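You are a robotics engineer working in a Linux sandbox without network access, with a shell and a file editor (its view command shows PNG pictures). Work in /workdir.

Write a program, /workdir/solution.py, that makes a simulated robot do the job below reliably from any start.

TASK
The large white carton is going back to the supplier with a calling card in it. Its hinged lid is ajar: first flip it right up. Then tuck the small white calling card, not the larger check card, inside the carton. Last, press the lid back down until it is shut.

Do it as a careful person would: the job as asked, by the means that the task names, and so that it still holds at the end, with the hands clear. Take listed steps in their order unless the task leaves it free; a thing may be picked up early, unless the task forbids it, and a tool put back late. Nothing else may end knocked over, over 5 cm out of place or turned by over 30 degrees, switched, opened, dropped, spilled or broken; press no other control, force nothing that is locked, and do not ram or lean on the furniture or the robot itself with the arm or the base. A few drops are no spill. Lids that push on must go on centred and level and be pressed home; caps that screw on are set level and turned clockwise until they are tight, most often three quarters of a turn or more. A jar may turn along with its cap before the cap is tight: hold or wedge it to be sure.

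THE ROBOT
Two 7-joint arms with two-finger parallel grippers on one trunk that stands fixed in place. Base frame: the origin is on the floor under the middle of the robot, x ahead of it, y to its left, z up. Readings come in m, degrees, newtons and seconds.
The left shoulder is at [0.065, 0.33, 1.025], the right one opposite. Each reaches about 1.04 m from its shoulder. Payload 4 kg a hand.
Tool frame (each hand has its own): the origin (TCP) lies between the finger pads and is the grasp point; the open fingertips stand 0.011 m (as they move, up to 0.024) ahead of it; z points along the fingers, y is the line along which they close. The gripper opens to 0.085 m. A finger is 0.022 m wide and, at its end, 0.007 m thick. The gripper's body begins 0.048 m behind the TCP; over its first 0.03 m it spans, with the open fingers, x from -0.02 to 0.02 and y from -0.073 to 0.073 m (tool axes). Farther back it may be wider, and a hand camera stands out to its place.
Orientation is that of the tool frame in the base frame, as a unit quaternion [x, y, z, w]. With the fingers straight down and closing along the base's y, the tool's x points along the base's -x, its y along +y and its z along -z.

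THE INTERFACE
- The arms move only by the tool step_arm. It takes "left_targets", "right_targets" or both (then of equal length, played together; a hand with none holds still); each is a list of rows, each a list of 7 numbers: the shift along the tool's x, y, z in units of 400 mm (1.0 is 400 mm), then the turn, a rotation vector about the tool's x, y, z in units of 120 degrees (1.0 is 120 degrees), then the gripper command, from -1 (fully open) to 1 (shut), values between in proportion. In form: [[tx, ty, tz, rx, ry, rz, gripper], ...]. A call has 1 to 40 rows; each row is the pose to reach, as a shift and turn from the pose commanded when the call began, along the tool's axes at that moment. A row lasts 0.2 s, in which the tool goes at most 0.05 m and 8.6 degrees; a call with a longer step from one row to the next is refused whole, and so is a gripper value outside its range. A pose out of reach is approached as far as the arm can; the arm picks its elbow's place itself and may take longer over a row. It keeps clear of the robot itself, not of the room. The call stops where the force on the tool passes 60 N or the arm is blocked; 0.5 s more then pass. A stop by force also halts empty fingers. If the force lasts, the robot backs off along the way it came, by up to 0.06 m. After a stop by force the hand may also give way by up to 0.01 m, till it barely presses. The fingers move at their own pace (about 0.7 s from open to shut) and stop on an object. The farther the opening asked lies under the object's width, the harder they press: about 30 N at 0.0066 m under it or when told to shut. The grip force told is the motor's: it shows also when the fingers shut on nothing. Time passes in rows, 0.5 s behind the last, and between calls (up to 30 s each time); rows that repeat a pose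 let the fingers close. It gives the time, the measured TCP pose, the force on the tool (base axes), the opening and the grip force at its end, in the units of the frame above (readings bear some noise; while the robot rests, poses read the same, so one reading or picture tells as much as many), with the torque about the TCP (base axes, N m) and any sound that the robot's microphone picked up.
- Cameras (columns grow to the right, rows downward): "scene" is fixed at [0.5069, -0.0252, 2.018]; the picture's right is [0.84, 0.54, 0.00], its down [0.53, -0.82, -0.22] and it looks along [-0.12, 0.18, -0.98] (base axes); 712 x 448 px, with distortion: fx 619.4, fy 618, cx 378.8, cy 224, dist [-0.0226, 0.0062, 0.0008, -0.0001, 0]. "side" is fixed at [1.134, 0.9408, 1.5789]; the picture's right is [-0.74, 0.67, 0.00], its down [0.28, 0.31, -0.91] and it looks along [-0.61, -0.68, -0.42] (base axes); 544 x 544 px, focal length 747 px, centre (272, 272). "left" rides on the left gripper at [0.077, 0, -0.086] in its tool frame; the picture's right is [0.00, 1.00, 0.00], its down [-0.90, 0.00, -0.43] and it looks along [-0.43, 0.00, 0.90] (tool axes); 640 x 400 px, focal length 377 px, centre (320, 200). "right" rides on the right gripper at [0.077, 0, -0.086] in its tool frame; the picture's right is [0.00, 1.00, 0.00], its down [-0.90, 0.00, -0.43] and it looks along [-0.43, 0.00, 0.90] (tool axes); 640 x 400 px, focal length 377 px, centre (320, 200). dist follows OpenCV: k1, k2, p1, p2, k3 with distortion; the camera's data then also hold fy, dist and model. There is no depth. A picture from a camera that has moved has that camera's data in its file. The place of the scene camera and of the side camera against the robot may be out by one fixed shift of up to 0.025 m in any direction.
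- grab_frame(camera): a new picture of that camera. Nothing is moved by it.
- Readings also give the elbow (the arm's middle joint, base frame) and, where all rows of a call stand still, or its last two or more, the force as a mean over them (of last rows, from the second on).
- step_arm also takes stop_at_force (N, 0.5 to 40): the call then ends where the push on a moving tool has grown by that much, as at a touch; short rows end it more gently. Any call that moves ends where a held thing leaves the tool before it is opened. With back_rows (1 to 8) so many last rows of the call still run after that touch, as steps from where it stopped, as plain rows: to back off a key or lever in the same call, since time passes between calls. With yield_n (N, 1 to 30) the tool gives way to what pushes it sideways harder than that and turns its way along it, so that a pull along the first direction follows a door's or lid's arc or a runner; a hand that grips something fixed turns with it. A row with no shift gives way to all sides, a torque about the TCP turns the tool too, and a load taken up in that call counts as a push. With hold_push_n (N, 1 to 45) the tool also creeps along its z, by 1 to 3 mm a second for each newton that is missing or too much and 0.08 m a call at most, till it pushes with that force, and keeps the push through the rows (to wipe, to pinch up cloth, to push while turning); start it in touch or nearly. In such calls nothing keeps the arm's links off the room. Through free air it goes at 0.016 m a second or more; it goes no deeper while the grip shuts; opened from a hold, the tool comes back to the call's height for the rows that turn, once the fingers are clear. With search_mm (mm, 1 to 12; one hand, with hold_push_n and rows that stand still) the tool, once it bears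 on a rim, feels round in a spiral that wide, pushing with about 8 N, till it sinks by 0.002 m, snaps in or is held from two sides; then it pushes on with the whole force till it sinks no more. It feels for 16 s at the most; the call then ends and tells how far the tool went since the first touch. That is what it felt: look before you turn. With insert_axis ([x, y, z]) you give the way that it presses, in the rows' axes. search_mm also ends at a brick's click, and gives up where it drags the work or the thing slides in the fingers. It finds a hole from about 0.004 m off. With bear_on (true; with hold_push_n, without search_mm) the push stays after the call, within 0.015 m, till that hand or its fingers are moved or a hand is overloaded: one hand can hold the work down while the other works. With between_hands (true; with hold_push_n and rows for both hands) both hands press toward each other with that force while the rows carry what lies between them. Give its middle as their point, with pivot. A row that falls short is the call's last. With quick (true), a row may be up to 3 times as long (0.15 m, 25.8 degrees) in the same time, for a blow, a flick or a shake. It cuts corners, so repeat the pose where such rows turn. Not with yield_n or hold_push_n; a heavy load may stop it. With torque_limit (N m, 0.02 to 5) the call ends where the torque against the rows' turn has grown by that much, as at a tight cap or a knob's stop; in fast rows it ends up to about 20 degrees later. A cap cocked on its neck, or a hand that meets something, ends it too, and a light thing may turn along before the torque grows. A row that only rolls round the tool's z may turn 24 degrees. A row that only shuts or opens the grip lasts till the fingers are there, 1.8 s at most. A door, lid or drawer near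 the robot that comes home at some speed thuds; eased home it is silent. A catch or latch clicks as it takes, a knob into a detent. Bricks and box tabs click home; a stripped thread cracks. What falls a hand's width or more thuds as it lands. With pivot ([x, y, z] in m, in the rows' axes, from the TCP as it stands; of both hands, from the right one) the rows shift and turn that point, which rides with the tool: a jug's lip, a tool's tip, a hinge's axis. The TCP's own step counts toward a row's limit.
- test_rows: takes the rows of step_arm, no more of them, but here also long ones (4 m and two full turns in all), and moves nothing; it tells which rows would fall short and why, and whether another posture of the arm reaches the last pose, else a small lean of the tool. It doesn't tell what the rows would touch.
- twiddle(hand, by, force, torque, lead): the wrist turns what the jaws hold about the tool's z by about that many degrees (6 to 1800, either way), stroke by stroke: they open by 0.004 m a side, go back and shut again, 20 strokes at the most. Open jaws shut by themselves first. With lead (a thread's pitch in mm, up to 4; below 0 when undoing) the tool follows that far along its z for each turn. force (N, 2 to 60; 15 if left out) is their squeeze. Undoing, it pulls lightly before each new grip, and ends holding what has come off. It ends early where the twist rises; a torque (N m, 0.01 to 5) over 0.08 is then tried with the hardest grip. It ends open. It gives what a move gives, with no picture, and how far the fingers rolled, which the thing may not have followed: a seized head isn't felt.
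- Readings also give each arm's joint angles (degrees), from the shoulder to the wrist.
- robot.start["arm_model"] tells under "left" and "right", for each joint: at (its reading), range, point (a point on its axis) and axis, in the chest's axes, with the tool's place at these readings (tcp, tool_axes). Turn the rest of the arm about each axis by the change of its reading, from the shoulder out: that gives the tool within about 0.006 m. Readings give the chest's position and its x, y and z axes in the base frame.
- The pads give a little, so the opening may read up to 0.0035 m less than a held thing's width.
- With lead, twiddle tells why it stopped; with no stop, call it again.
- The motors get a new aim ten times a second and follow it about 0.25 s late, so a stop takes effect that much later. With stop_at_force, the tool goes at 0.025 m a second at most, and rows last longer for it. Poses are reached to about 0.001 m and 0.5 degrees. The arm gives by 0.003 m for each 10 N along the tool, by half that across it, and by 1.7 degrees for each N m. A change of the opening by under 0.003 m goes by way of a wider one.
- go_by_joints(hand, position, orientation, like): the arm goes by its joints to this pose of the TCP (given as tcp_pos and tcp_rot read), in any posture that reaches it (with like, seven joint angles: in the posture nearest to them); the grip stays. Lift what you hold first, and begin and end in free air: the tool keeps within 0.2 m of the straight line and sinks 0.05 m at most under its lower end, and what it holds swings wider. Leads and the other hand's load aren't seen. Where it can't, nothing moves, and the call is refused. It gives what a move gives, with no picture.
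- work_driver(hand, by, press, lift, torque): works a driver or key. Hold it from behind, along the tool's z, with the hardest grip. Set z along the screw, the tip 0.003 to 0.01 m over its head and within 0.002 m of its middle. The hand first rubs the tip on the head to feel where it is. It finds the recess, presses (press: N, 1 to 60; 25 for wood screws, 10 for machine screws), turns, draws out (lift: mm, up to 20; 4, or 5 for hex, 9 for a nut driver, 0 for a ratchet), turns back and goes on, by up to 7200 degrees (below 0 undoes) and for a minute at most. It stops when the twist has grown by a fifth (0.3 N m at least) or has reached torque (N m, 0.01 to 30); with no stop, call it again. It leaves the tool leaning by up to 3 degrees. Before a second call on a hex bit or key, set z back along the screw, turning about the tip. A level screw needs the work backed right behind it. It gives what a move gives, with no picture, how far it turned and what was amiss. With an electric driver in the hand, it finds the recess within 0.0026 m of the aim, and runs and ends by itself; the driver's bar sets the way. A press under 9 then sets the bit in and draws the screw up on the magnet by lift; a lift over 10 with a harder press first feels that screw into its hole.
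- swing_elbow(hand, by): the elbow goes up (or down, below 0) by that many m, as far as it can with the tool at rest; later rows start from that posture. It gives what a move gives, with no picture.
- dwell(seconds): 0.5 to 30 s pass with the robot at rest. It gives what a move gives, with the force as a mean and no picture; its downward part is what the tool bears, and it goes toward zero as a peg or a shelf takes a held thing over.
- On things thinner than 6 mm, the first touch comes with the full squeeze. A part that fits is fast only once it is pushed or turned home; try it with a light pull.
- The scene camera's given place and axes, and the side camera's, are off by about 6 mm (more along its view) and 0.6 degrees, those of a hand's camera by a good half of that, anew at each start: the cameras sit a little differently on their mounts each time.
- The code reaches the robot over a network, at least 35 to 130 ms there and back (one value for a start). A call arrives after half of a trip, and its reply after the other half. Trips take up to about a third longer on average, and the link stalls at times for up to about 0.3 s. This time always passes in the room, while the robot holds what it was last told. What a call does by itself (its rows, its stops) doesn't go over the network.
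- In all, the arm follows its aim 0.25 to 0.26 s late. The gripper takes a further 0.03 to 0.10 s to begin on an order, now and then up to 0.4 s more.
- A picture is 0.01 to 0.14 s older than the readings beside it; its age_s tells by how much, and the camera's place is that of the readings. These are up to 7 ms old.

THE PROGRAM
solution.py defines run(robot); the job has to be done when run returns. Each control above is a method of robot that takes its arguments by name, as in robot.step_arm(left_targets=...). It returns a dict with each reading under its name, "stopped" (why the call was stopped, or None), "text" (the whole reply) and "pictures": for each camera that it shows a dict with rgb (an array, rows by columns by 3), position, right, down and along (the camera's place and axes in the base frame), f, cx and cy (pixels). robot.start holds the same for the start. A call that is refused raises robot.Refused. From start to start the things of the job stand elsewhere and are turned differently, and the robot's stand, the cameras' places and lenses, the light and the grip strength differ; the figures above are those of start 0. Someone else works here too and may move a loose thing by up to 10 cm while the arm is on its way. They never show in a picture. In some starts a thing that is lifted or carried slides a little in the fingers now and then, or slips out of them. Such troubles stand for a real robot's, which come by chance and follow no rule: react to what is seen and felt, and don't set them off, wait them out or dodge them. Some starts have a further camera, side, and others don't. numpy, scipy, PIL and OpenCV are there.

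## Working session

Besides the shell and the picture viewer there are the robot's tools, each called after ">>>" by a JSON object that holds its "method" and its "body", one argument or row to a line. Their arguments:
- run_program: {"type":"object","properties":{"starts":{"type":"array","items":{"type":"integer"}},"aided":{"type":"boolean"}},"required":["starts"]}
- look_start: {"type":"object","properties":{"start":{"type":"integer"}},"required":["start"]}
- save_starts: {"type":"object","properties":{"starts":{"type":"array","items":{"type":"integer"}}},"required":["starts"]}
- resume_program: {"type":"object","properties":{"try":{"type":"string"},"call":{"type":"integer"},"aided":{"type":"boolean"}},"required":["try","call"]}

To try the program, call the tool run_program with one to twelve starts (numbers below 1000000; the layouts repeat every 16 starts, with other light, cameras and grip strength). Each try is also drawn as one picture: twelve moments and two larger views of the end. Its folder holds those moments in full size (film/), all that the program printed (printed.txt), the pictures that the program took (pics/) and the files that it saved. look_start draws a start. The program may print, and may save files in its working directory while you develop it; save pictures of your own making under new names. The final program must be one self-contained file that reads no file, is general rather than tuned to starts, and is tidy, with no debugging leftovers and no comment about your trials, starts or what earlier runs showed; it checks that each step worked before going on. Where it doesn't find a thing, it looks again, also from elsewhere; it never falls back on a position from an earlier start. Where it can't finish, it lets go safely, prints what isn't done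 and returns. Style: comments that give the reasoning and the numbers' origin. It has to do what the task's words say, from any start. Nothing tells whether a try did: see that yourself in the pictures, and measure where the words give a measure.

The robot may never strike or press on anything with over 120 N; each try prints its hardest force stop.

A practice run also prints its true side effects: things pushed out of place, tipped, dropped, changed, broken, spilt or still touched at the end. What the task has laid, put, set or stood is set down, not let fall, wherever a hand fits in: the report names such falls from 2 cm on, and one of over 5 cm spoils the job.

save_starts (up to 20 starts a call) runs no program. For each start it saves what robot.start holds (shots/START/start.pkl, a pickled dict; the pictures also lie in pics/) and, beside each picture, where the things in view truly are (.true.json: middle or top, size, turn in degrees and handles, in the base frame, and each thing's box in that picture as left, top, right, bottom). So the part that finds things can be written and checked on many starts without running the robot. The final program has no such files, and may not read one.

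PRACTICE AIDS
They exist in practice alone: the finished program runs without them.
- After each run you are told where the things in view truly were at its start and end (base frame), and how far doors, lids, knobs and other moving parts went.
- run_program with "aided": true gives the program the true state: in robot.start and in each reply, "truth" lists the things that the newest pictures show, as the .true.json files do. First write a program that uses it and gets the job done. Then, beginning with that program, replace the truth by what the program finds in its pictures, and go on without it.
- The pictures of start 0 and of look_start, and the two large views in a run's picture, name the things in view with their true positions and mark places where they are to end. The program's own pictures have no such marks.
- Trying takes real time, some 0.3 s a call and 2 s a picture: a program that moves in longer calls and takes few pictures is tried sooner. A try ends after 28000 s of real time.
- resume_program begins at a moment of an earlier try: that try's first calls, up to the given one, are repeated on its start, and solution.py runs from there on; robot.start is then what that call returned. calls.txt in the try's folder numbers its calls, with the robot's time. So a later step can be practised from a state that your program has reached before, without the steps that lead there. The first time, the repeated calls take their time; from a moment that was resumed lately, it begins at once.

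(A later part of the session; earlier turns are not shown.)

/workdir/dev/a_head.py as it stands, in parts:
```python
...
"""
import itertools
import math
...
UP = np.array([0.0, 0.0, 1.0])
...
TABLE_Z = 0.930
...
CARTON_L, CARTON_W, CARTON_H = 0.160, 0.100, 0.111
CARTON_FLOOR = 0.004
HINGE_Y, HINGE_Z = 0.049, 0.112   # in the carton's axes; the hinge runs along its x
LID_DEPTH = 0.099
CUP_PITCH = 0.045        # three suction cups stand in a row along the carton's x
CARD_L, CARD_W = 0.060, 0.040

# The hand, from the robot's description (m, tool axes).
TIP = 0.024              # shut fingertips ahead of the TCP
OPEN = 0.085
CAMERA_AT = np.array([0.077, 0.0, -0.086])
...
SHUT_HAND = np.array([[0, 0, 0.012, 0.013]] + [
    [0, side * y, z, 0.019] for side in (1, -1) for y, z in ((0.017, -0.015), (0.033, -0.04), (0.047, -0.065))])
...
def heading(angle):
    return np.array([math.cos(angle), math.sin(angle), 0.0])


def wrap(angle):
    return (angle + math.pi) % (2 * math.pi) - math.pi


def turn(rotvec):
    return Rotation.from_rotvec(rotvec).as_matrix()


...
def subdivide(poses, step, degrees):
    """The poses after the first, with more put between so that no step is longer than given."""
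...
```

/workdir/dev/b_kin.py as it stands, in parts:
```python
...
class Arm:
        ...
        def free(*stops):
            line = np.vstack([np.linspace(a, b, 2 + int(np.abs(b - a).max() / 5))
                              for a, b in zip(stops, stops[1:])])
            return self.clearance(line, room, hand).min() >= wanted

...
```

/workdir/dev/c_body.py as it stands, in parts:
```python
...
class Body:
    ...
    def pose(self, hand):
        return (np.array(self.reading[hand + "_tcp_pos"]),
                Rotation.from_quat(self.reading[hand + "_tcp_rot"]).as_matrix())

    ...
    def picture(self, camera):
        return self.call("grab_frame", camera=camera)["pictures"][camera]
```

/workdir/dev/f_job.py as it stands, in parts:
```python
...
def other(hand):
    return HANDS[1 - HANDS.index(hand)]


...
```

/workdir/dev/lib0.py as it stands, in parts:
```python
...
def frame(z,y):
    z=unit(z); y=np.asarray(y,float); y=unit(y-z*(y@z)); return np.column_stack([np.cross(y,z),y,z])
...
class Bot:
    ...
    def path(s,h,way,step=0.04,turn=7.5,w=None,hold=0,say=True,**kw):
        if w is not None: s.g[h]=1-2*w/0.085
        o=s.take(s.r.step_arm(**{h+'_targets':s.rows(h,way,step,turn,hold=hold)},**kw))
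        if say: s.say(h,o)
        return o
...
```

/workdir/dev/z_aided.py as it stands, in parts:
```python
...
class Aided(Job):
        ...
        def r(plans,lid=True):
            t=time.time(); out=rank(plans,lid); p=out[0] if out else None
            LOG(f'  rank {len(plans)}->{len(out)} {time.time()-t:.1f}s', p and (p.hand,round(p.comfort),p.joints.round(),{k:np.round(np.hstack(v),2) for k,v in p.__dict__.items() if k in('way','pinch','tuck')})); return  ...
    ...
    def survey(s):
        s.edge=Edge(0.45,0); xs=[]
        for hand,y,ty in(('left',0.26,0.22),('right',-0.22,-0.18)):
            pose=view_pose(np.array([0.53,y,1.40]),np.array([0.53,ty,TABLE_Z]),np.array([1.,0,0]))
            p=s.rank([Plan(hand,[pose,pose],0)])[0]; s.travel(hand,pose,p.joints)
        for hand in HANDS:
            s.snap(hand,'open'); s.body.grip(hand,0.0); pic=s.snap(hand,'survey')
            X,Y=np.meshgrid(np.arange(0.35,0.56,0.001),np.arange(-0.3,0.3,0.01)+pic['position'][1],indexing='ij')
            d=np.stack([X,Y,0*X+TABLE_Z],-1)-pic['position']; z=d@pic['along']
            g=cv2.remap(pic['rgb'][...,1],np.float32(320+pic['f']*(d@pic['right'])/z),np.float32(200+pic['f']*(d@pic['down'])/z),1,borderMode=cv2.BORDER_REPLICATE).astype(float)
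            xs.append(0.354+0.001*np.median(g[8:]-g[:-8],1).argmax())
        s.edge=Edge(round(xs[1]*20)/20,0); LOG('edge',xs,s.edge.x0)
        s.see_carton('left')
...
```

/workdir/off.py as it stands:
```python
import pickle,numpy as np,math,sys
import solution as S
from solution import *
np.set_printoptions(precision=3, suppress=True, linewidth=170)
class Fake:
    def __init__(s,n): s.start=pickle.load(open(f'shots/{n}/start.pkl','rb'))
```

View /workdir/v/m.png

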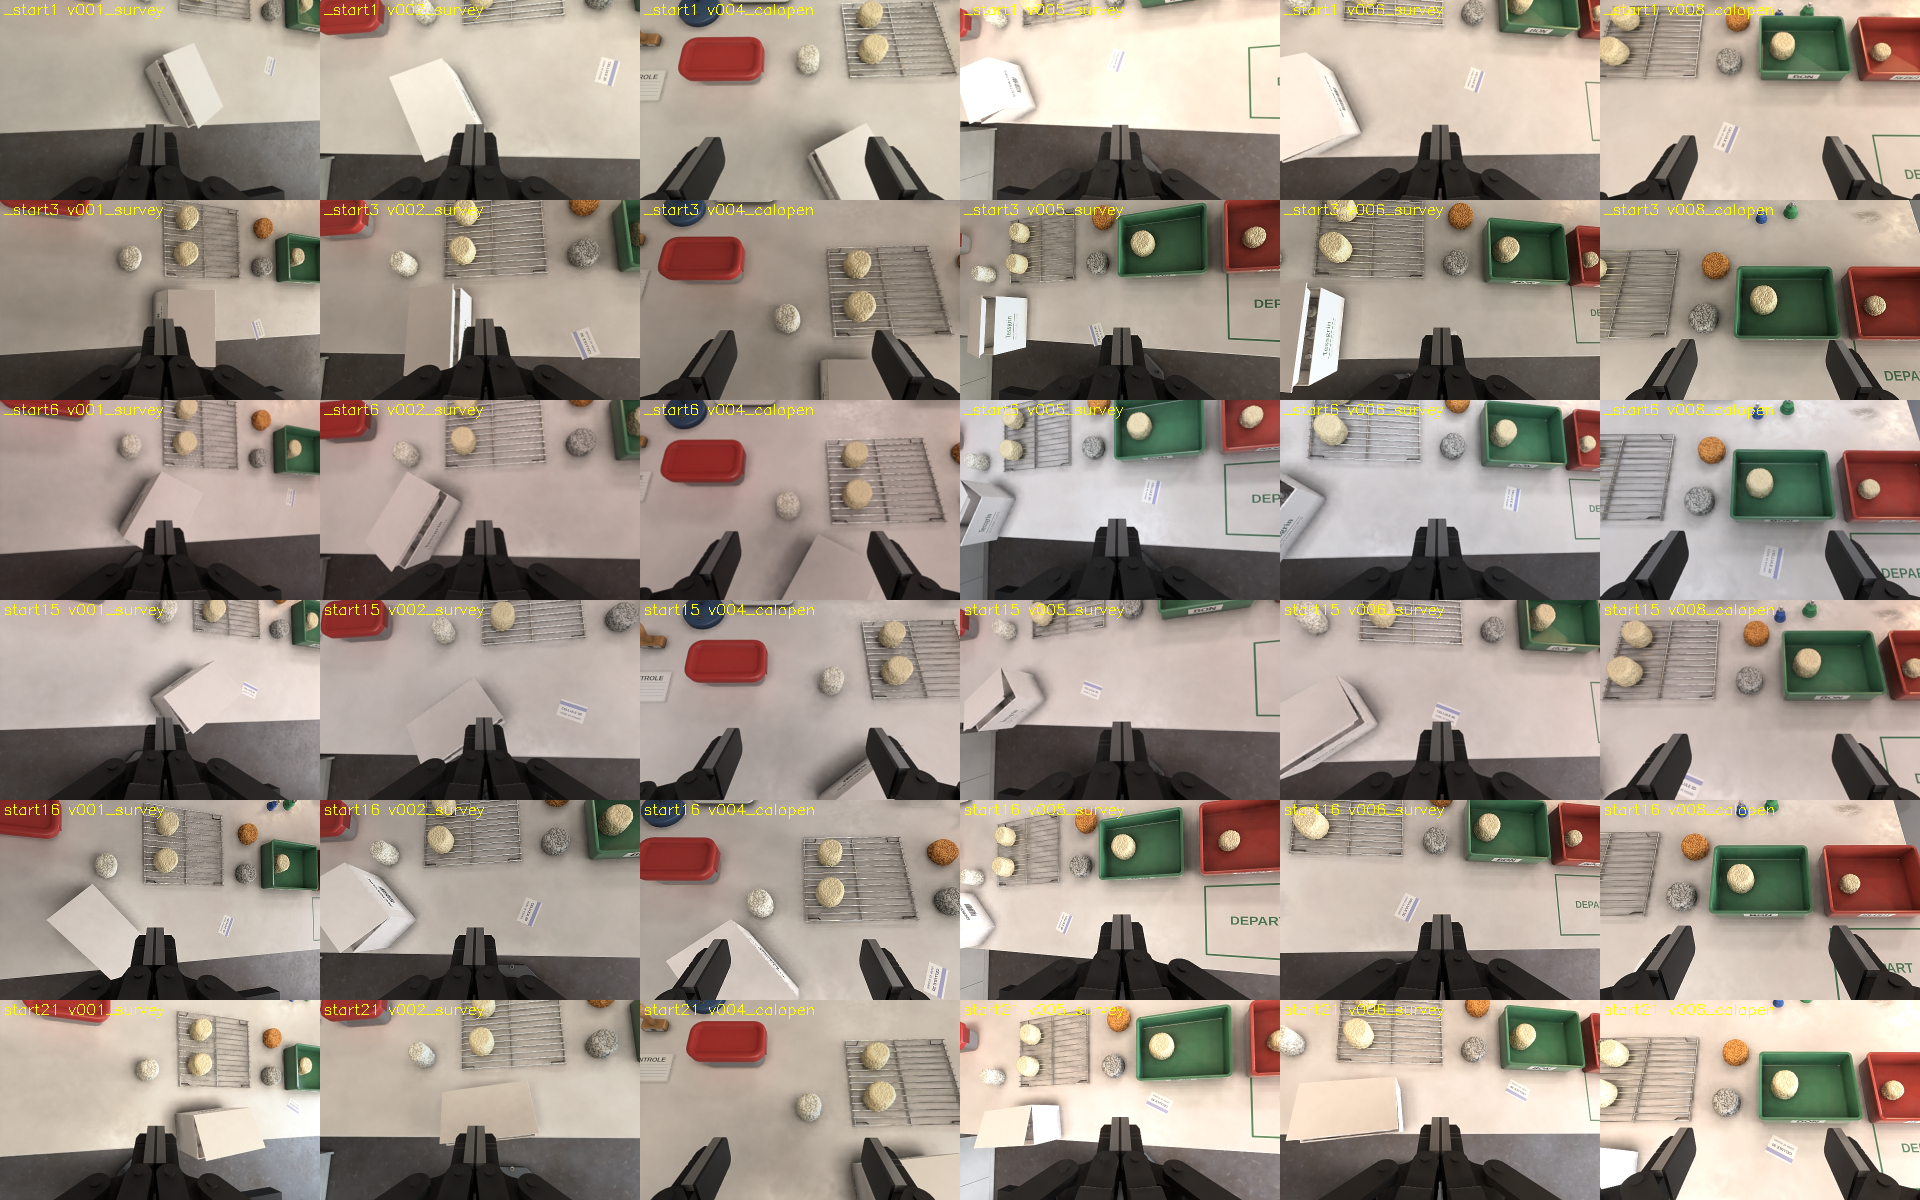

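```bash
cd /workdir && cat > dev/d_things.py <<'E'

# --------------------------------------------------------------------------- the things

def outline(corners):
    """The sides of a closed polygon, as pairs of points."""
    return list(zip(corners, np.roll(corners, -1, 0)))


def box_corners(x, y, z):
    return np.array([[-x, -y, z], [x, -y, z], [x, y, z], [-x, y, z]])


class Shape:
    """A thing known by its straight edges, placed by a few numbers that pictures can fit."""

    values = None

    def moved(self, values):
        return type(self)(*values)

    def edges(self):
        """Array [edge, end, xyz] in the base frame."""
        raise NotImplementedError

    def hidden(self, eye, points):
        return np.zeros(len(points), bool)


class Carton(Shape):
    """The carton on the table: its x runs along the hinge, its y from the front to the hinge."""

    def __init__(self, x, y, yaw, lid):
        self.values = np.array([x, y, yaw, lid])
        self.foot, self.yaw, self.lid = np.array([x, y, TABLE_Z]), yaw, lid
        self.ex, self.ey = heading(yaw), heading(yaw + math.pi / 2)
        self.axes = np.array([self.ex, self.ey, UP])
        # The lid's own axes, from the hinge: along it, toward the lid's back, and out of its top.
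        self.hinge = self.at(0, HINGE_Y, HINGE_Z)
        self.lid_axes = self.axes @ turn(lid * self.ex)

    def at(self, x, y, z):
        return self.foot + x * self.ex + y * self.ey + z * UP

    def round_hinge(self, x, radius, angle):
        return self.at(x, HINGE_Y - radius * math.cos(angle), HINGE_Z + radius * math.sin(angle))

    def edges(self):
        x, y = CARTON_L / 2, CARTON_W / 2
        foot, rim = box_corners(x, y, 0), box_corners(x, y, CARTON_H)
        body = (outline(foot) + outline(rim) + list(zip(foot, rim))
                + outline(box_corners(x - BOARD, y - BOARD, CARTON_H)))
        lid = outline(box_corners(x, y, BOARD / 2)) + outline(box_corners(x, y, -BOARD / 2))
        lid.append([[side * FLAP_L / 2, FLAP_INSET - y, -FLAP_H] for side in (1, -1)])
        return np.vstack([self.foot + np.array(body) @ self.axes,
                          self.hinge + (np.array(lid) - [0, HINGE_Y, 0]) @ self.lid_axes])

    def hidden(self, eye, points):
        """Which points lie behind a wall, the floor, the lid or the flap."""
        x, y, z = (CARTON_L - BOARD) / 2, (CARTON_W - BOARD) / 2, CARTON_H / 2
        body, lid = (self.foot, self.axes), (self.hinge - HINGE_Y * self.lid_axes[1], self.lid_axes)
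        plates = [(body, [side * x, 0, z], [0, y, z]) for side in (1, -1)]
        plates += [(body, [0, side * y, z], [x, 0, z]) for side in (1, -1)]
        plates += [(lid, [0, 0, 0], [x, y, 0]),
                   (lid, [0, FLAP_INSET - y, -FLAP_H / 2], [FLAP_L / 2, 0, FLAP_H / 2 - 0.0005])]
        hidden = np.zeros(len(points), bool)
        for (origin, axes), middle, half in plates:
            a, b = axes @ (eye - origin) - middle, (points - origin) @ axes.T - middle
            thin = half.index(0)
            through = a[thin] * b[:, thin] < -1e-9
            share = a[thin] / np.where(through, a[thin] - b[:, thin], 1)
            hidden |= through & (np.abs(a + share[:, None] * (b - a)) <= np.add(half, 1e-6)).all(1)
        return hidden

    def balls(self, lid=True):
        """Small balls over the walls and the lid, for the planner."""
        xs, ys = np.linspace(-1, 1, 7) * CARTON_L / 2, np.linspace(-1, 1, 5) * CARTON_W / 2
        ring = [(x, y) for x in xs for y in ys[[0, -1]]] + [(x, y) for x in xs[[0, -1]] for y in ys[1:-1]]
        points = [self.at(x, y, z) for x, y in ring for z in (0.03, 0.07, CARTON_H)]
        if lid:
            points += [self.round_hinge(x, r, self.lid) for x in xs for r in (0.035, 0.07, LID_DEPTH)]
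        return np.column_stack([points, np.full(len(points), 0.004)])

    def gap(self, poses, balls):
        """The least room between the carton and balls that ride with the tool along a path."""
        poses = poses[:1] + subdivide(poses, 0.015, 10)
        centres = np.vstack([p + balls[:, :3] @ r.T for p, r in poses])
        own = self.balls()
        return (cdist(centres, own[:, :3]) - own[:, 3] - np.tile(balls[:, 3], len(poses))[:, None]).min()

    def distance(self, other):
        """How far the corners lie from those of another estimate, at most."""
        return (np.linalg.norm(self.foot - other.foot)
                + abs(wrap(self.yaw - other.yaw)) * math.hypot(CARTON_L, CARTON_W) / 2)


class Card(Shape):
    """The card lying flat; yaw is the way of its long sides, with the stripe to the left."""

    def __init__(self, x, y, yaw, face_up=True):
        self.values, self.face_up = np.array([x, y, yaw]), face_up
        self.centre, self.yaw = np.array([x, y, TABLE_Z]), yaw
        self.axes = np.array([heading(yaw), heading(yaw + math.pi / 2), UP])

    def moved(self, values):
        return Card(*values, self.face_up)

    def edges(self):
        edges = outline(box_corners(CARD_L / 2, CARD_W / 2, 0))
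        if self.face_up:
            edges += [[[-CARD_L / 2, y, 0], [CARD_L / 2, y, 0]] for y in STRIPE]
        return self.centre + np.array(edges) @ self.axes


class Edge(Shape):
    """The table's front edge, the line x = x0 + slope * y."""

    def __init__(self, x0, slope):
        self.values, self.x0, self.slope = np.array([x0, slope]), x0, slope
        self.yaw = -math.atan(slope)
        self.inward = heading(self.yaw)

    def at(self, y):
        return np.array([self.x0 + self.slope * y, y, TABLE_Z])

    def depth(self, point):
        return (point - self.at(0)) @ self.inward

    def edges(self):
        stops = [self.at(y) for y in np.linspace(-0.7, 0.7, 15)]
        return np.array(list(zip(stops, stops[1:])))


class Mount(Shape):
    """How far a hand camera is shifted and turned (tool axes) from its given place.

    Its edges are the finger pads', in tool axes, where they seem to be from the given place.
    """

    def __init__(self, *values):
        self.values = np.array(values, float)

    def edges(self):
        inner, outer, back = OPEN / 2, OPEN / 2 + PAD_T, OPEN_TIP - PAD_L
        x = PAD_W / 2
        one = [[[x, inner, OPEN_TIP], [x, outer, OPEN_TIP]],
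               [[x, outer, OPEN_TIP], [x, outer, back]],
               [[x, inner + 0.001, OPEN_TIP], [x, inner + 0.001, back]],
               [[x, inner, back], [x, outer, back]],
               [[x - 0.002, inner, OPEN_TIP], [0.002 - x, inner, OPEN_TIP]],
               [[-x, inner, OPEN_TIP - 0.002], [-x, inner, back + 0.002]]]
        pads = np.vstack([one, np.array(one) * [1, -1, 1]])
        return CAMERA_AT + (pads - CAMERA_AT - self.values[:3]) @ turn(self.values[3:])

E
cat > dev/e_vision.py <<'E'

# --------------------------------------------------------------------------- seeing

def sample(image, pixels):
    pixels = np.asarray(pixels, np.float32)
    flat = cv2.remap(image, pixels.reshape(len(pixels), -1, 2), None, cv2.INTER_LINEAR,
                     borderMode=cv2.BORDER_REPLICATE)
    return flat.reshape(pixels.shape[:-1] + image.shape[2:])


class View:
    """A hand camera's picture, prepared for finding faint straight edges in it."""

    WAYS = 12

    def __init__(self, picture, pose, opening, mount):
        self.rgb, self.pose, self.opening = np.float32(picture["rgb"]), pose, opening
        self.focal = np.array([picture["f"], picture.get("fy", picture["f"])])
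        self.centre = np.array([picture["cx"], picture["cy"]]) - 0.5
        if picture.get("dist") is not None:
            lens = np.column_stack([np.eye(3)[:, :2] * self.focal, [*self.centre, 1]])
            self.rgb = cv2.undistort(self.rgb, lens, np.array(picture["dist"], float))
        self.given = (np.array(picture["position"]),
                      np.column_stack([picture[k] for k in ("right", "down", "along")]))
        # In the logarithm, an edge is as strong in the shade as in the light.
        self.tone = cv2.GaussianBlur(np.log(self.rgb.mean(2) + 15), (0, 0), 0.7)
        lit = self.tone > np.median(self.tone)
        self.grain = max(np.median(np.abs(np.gradient(self.tone, axis=0))[lit | ~lit.any()]), 0.002)
        self.place(mount)

    def place(self, mount):
        """Put the camera where it truly sits, and mark the pixels that the fingers leave free."""
        position, axes = self.pose
        self.eye = self.given[0] + axes @ mount.values[:3]
        self.axes = turn(axes @ mount.values[3:]) @ self.given[1]
        self.free = np.zeros(self.tone.shape, np.uint8)
        self.free[3:-3, 3:-3] = 1
        for side, ball in itertools.product((1, -1), SHUT_HAND):
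            if side * ball[1] >= 0:
                spread = self.opening * np.array([0, side / 2, (OPEN_TIP - TIP) / OPEN])
                centre = position + axes @ (ball[:3] + spread)
                radius = 1.15 * ball[3] * self.focal[0] / ((centre - self.eye) @ self.axes[:, 2])
                cv2.circle(self.free, self.project(centre).astype(int).tolist(), int(radius), 0, -1)

    def project(self, points):
        local = (points - self.eye) @ self.axes
        return self.centre + self.focal * local[..., :2] / np.maximum(local[..., 2:], 0.001)

    def shows(self, pixels):
        return sample(self.free, pixels.reshape(-1, 1, 2)).reshape(pixels.shape[:-1]) > 0

    @functools.cached_property
    def edginess(self):
        """[way, row, column]: how surely, from 0 to 1, a sharp edge runs there in that way."""
        u, v = np.meshgrid(*[np.arange(-8, 9.0)] * 2)
        steps = []
        for angle in np.arange(self.WAYS) * math.pi / self.WAYS:
            along, across = u * math.cos(angle) + v * math.sin(angle), v * math.cos(angle) - u * math.sin(angle)
            sharp, soft = (across * np.exp(-(across / s) ** 2 / 2 - (along / 3) ** 2 / 2) for s in (0.8, 2.5))
            # The difference is blind to an even slope, as of a soft shadow.
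            kernel = sharp / (sharp * across).sum() - soft / (soft * across).sum()
            steps.append(np.abs(cv2.filter2D(self.tone, -1, kernel)))
        steps = np.array(steps)
        # Speckle and texture answer in every way; an edge only in its own.
        others = cv2.blur(steps.mean(0), (5, 5))
        return steps ** 2 / (steps ** 2 + (1.2 * self.grain) ** 2 + (1.2 * others) ** 2)

    def way(self, tangents):
        return np.round(np.arctan2(tangents[..., 1], tangents[..., 0]) * self.WAYS / math.pi).astype(int) % self.WAYS

    def trace(self, shape, spacing=6, into=lambda points: points):
        """Visible points on a shape's edges: which edge, how far along, pixel, direction."""
        edges = into(shape.edges())
        lengths = np.linalg.norm(np.diff(self.project(edges), axis=1)[:, 0], axis=1)
        counts = np.minimum(lengths // spacing, 60).astype(int)
        index = np.repeat(np.arange(len(edges)), counts)
        share = np.concatenate([(np.arange(n) + 1) / (n + 1) for n in counts])[:, None]
        run = edges[index, 1] - edges[index, 0]
        points = edges[index, 0] + share * run
        pixels = self.project(points)
        tangents = self.project(points + 0.001 * run) - pixels
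        tangents /= np.linalg.norm(tangents, axis=1, keepdims=True) + 1e-12
        seen = (self.shows(pixels) & ~shape.hidden(self.eye, points)) if len(index) else index > 0
        return index[seen], share[seen], pixels[seen], tangents[seen]

    def snap(self, pixels, tangents, reach):
        """The nearest clear edge across each traced point: its pixel, normal and weight."""
        normals = tangents[:, ::-1] * [-1, 1]
        offsets = np.arange(-reach - 2, reach + 2.1, 0.5)
        grid = (pixels[:, None, None] + offsets[:, None, None] * normals[:, None, None]
                + np.arange(-3, 4, 1.5)[:, None] * tangents[:, None, None])
        slopes = np.gradient(sample(self.tone, grid), 0.5, axis=1)
        strength = np.abs(slopes.mean(2))
        clarity = strength / (strength + 2 * self.grain + slopes.std(2))
        mid = strength[:, 1:-1]
        peak = (mid > strength[:, :-2]) & (mid >= strength[:, 2:]) & (np.abs(offsets[1:-1]) <= reach)
        merit = peak * clarity[:, 1:-1] ** 2 * np.exp(-(offsets[1:-1] / reach) ** 2)
        rows, best = np.arange(len(pixels)), merit.argmax(1) + 1
        before, top, after = (strength[rows, best + k] for k in (-1, 0, 1))
        offset = offsets[best] + 0.25 * np.clip((after - before) / (2 * top - before - after + 1e-9), -1, 1)
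        return pixels + offset[:, None] * normals, normals, clarity[rows, best] * (merit.max(1) > 0)

    def support(self, shape, **options):
        """For each visible point of a shape, how surely the picture has an edge there."""
        index, _, pixels, tangents = self.trace(shape, **options)
        near = pixels[:, None] + np.array([-1, 0, 1])[:, None] * (tangents[:, ::-1] * [-1, 1])[:, None]
        u, v = np.round(near).astype(int).transpose(2, 0, 1)
        return index, self.edginess[self.way(tangents)[:, None], v, u].max(1)


def fit(shape, views, leeway, reaches=(10, 6, 3, 2), into=lambda points: points):
    """Move a shape until its edges lie on the pictures'; leeway is how far each value may be out."""
    first, leeway = shape.values, np.array(leeway)
    for reach in reaches:
        matches = []
        for view in views:
            index, share, pixels, tangents = view.trace(shape, into=into)
            if len(index):
                matches.append((view, index, share, *view.snap(pixels, tangents, reach)))

        def misfit(change):
            edges, parts = into(shape.moved(first + change * leeway).edges()), []
            for view, index, share, targets, normals, weights in matches:
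                pixels = view.project(edges[index, 0] * (1 - share) + edges[index, 1] * share)
                miss = ((pixels - targets) * normals).sum(1) / (reach / 3)
                # Cauchy's loss, so that points caught by another edge pull but little.
                parts.append(weights ** 2 * np.sign(miss) * np.sqrt(np.log1p(miss ** 2)))
            return np.concatenate(parts + [0.5 * change])

        change = least_squares(misfit, (shape.values - first) / leeway, xtol=0.01, ftol=0.001).x
        shape = shape.moved(first + change * leeway)
    return shape

E
python - <<'E'
s=open('/workdir/dev/a_head.py').read()
s=s.replace("import itertools","import functools\nimport itertools")
s=s.replace("CARTON_FLOOR = 0.004","CARTON_FLOOR, BOARD = 0.004, 0.0015\nFLAP_L, FLAP_H, FLAP_INSET = 0.136, 0.012, 0.004   # the tuck flap under the lid's front edge")
s=s.replace("CARD_L, CARD_W = 0.060, 0.040","CARD_L, CARD_W = 0.060, 0.040\nSTRIPE = (0.0085, 0.0165)   # the card's blue stripe, from its long middle line")
s=s.replace("OPEN = 0.085","OPEN, OPEN_TIP = 0.085, 0.011\nPAD_L, PAD_W, PAD_T = 0.0375, 0.022, 0.007")
open('/workdir/dev/a_head.py','w').write(s)
E
echo 'cd /workdir/dev; cat a_head.py b_kin.py c_body.py d_things.py e_vision.py f_job.py z_aided.py > ../solution.py' > mk.sh; sh mk.sh
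cat >> off.py <<'E'
import glob,cv2,time
ZERO=Mount(0,0,0,0,0,0)
def load(f,mount=ZERO):
    d=pickle.load(open(f,'rb')); pic=dict(d['pic']); pic['rgb']=cv2.imdecode(d['png'],1)
    v=View(pic,d['pose'],d['opening'],mount); v.d=d; v.name=f; t=d['truth']
    c=t.get('large white carton'); k=t.get('calling card')
    v.carton=c and Carton(*c['centre'][:2],math.radians(c['yaw']),math.radians(t['large white carton lid']['now']))
    v.card=k and Card(*k['centre'][:2],math.radians(k['yaw']),k['tilt']<90)
    return v
def draw(v,shapes,k=2,box=None,gamma=1,**o):
    im=cv2.resize(np.uint8(255*(v.rgb[...,::-1]/255)**gamma),None,fx=k,fy=k,interpolation=cv2.INTER_CUBIC)
    for s,col in zip(shapes,((0,0,255),(0,255,0),(255,0,0),(0,255,255))):
        if s is None: continue
        for p in v.trace(s,spacing=4,**o)[2]: cv2.circle(im,np.round((p+0.5)*k-0.5).astype(int).tolist(),1,col,-1)
    cs,_=cv2.findContours(cv2.resize(v.free,None,fx=k,fy=k),cv2.RETR_LIST,cv2.CHAIN_APPROX_SIMPLE); cv2.drawContours(im,cs,-1,(255,255,0),1)
    cv2.putText(im,v.name[5:-4],(3,14),0,0.5,(0,255,255),1)
    return im if box is None else im[int(box[1]*k):int(box[3]*k),int(box[0]*k):int(box[2]*k)]
def sheet(ims,cols,f='v/m.png'):
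    ims=list(ims)
    while len(ims)%cols: ims.append(np.zeros_like(ims[0]))
    cv2.imwrite(f,np.vstack([np.hstack(ims[i:i+cols]) for i in range(0,len(ims),cols)]))
E
python - <<'E'
from off import *
ims=[]
for f in ['runs/017_start1/v008_calopen.pkl','runs/017_start6/v008_calopen.pkl']:
    v=load(f); v.free[3:-3,3:-3]=1; p,R=v.pose; into=lambda P:p+P@R.T
    grid=[Mount(x,y,z,0,0,0) for x in np.arange(-.012,.0121,.002) for y in np.arange(-.012,.0121,.002) for z in np.arange(-.012,.0121,.003)]
    t=time.time()
    def sc(m):
        _,_,px,tg=v.trace(m,into=into); n=tg[:,::-1]*[-1,1]
        return np.abs(sample(v.tone,(px+4*n)[:,None])-sample(v.tone,(px-4*n)[:,None])).sum()
    m0=max(grid,key=sc); m=fit(m0,[v],[.004]*3+[.006]*3,reaches=(6,4,3,2),into=into); print(m0.values*1000,m.values*1000,time.time()-t)
    ims.append(draw(v,[None,m],k=3,box=(0,230,640,400),gamma=0.6,into=into))
sheet(ims,1)
E
```

```text
[ 6.  0. -3.  0.  0.  0.] [ 4.779 -0.437 -3.353  3.313  6.787 -5.981] 0.24065208435058594
[-4.  2.  6.  0.  0.  0.] [-4.119  0.495  5.471 -6.806 -4.009 -4.68 ] 0.23947930335998535
```

View /workdir/v/m.png

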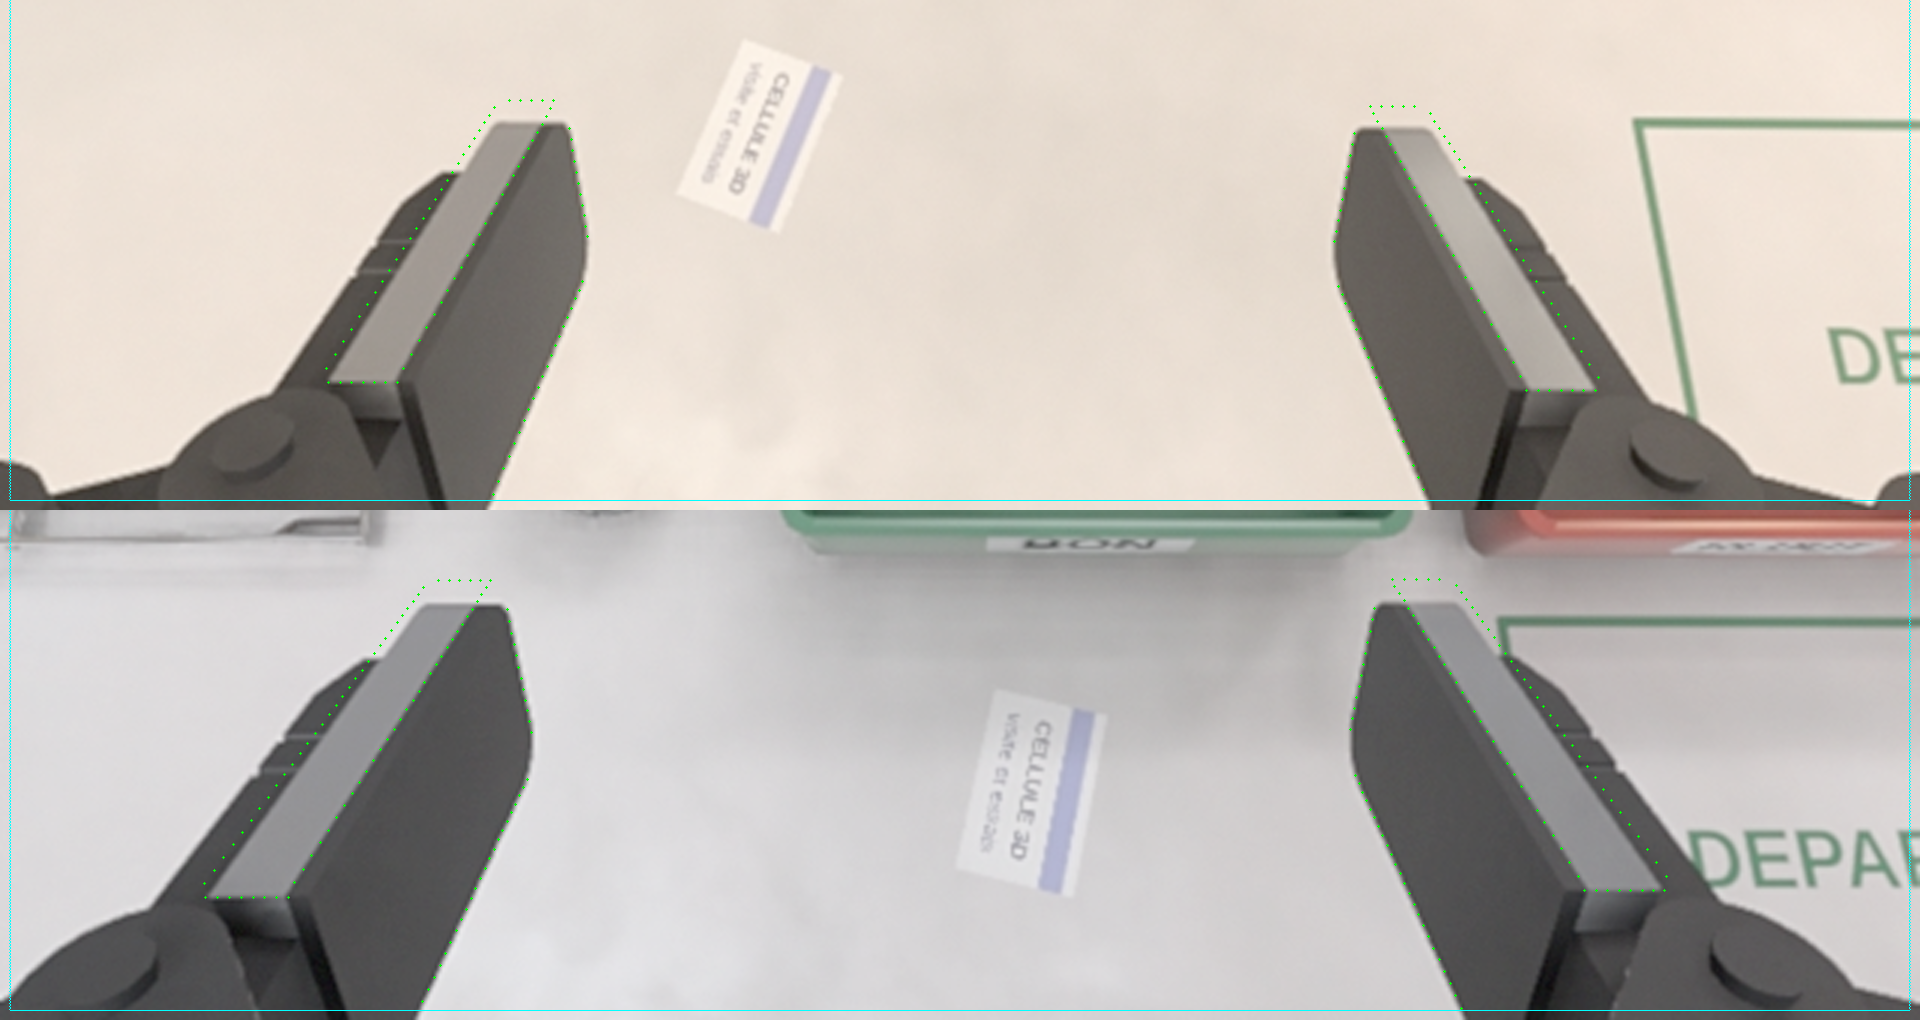

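```bash
cd /workdir && cat > cal.py <<'E'
from off import *
def rough(f):
    v=load(f); v.free[3:-3,3:-3]=1; p,R=v.pose; into=lambda P:p+P@R.T
    grid=[Mount(x,y,z,0,0,0) for x in np.arange(-.012,.0121,.002) for y in np.arange(-.012,.0121,.002) for z in np.arange(-.012,.0121,.003)]
    def sc(m):
        _,_,px,tg=v.trace(m,into=into); n=tg[:,::-1]*[-1,1]
        return np.abs(sample(v.tone,(px+4*n)[:,None])-sample(v.tone,(px-4*n)[:,None])).sum()
    return fit(max(grid,key=sc),[v],[.004]*3+[.006]*3,reaches=(6,4,3,2),into=into)
def views(run,hand,m):
    out=[]
    for f in sorted(glob.glob(run+'/v*.pkl')):
        if f[-8:-4] in('nout','over','open'): continue
        d=pickle.load(open(f,'rb'))
        if d['hand']==hand: out.append(load(f,m))
    return out
def shapes(v):
    out=[]
    if v.d['tag'] in('carton','survey','nmouth','npressed','calshut'): out.append(v.carton)
    k=v.d['truth']['calling card']
    if v.d['tag'] in('card','survey','calshut') and k['centre'][2]<0.9305:
        c=v.card; alt=[Card(*c.values[:2],c.yaw+a,c.face_up) for a in(0,math.pi)]
        out.append(alt[FLIP])
    return out
FLIP=0
def mount_fit(vs,m):
    for reach in (8,5,3,2,2):
        ms=[]
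        for v in vs:
            v.place(m)
            for s in shapes(v):
                i,sh,px,tg=v.trace(s)
                if len(i):
                    e=s.edges(); ms.append((v,e[i,0]*(1-sh)+e[i,1]*sh,*v.snap(px,tg,reach)))
        def res(x):
            out=[]
            for v,P,T,N,W in ms:
                v.eye=v.given[0]+v.pose[1]@x[:3]; v.axes=turn(v.pose[1]@x[3:])@v.given[1]
                r=((v.project(P)-T)*N).sum(1)/(reach/2); out.append(W**2*np.sign(r)*np.sqrt(np.log1p(r*r)))
            return np.concatenate(out)
        r=least_squares(res,m.values,x_scale=0.002); m=Mount(*r.x)
    for v in vs: v.place(m)
    return m,np.sqrt(np.mean(r.fun**2))
RUNS={1:('013','017'),3:('013','017'),6:('014','017'),14:('014','016'),15:('014','017')}
if __name__=='__main__':
    M={}
    for st,(a,b) in RUNS.items():
        for hand,n in(('left',4),('right',8)):
            m0=rough(f'runs/{b}_start{st}/v00{n}_calopen.pkl'); vs=views(f'runs/{a}_start{st}',hand,m0)+views(f'runs/{b}_start{st}',hand,m0)
            m,r=mount_fit(vs,m0); M[st,hand]=m.values; print(st,hand,len(vs),m0.values*1000,m.values*1000,round(r,2))
    pickle.dump(M,open('mounts.pkl','wb'))
E
python cal.py; python - <<'E'
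from cal import *
M=pickle.load(open('mounts.pkl','rb')); ims=[]
for f in ('007_carton','009_carton','039_carton','042_carton','010_card','015_card'):
    f=f'runs/014_start14/v{f}.pkl'; h=pickle.load(open(f,'rb'))['hand']; v=load(f,Mount(*M[14,h]))
    ims.append(cv2.resize(draw(v,shapes(v),k=3,box=(60,0,560,300)),None,fx=0.64,fy=0.64,interpolation=cv2.INTER_AREA))
sheet(ims,2)
E
```

```text
1 left 23 [-2.618  0.595  9.074 -9.708 -1.166 -8.002] [-2.094  6.318  8.779  9.465  0.88  11.501] 0.55
1 right 14 [ 4.779 -0.437 -3.353  3.313  6.787 -5.981] [ 4.453 -0.298 -3.88   2.538  8.603 -5.881] 0.46
3 left 23 [-4.389 -3.295  2.91   0.085  5.876  3.405] [-2.81  -2.996  3.58  -1.374  1.486  1.309] 0.55
3 right 14 [  5.644  -4.749   1.086 -12.907  -3.98  -21.815] [ 5.514 -2.876  0.023 -3.938  2.592 -0.898] 0.53
6 left 27 [ 1.534 -3.138 -2.883  1.999  1.501  1.895] [ 1.284 -2.25  -4.163  1.01   3.706  1.334] 0.52
6 right 10 [-4.119  0.495  5.471 -6.806 -4.009 -4.68 ] [-3.083  1.135  5.08  -8.248 -4.946 -5.17 ] 0.46
14 left 37 [-0.01   0.672 -5.818  3.198 -8.067 24.714] [ 0.302 -2.428 -7.584 -3.451 -7.577  2.105] 0.53
14 right 10 [-1.082  2.308  5.248  8.28  -7.49  -5.505] [-2.23   4.041  3.046  5.639 -0.631  1.634] 0.48
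15 left 27 [ 0.362 -2.358 -6.12  -0.369 -0.347  0.068] [ 3.518 -4.086 -6.328 -5.637 -4.73  -2.399] 0.51
15 right 10 [-6.495 -0.874 11.208  1.892  8.664 -0.09 ] [-3.688 -0.437  8.046  3.163  3.132 -3.238] 0.54
```

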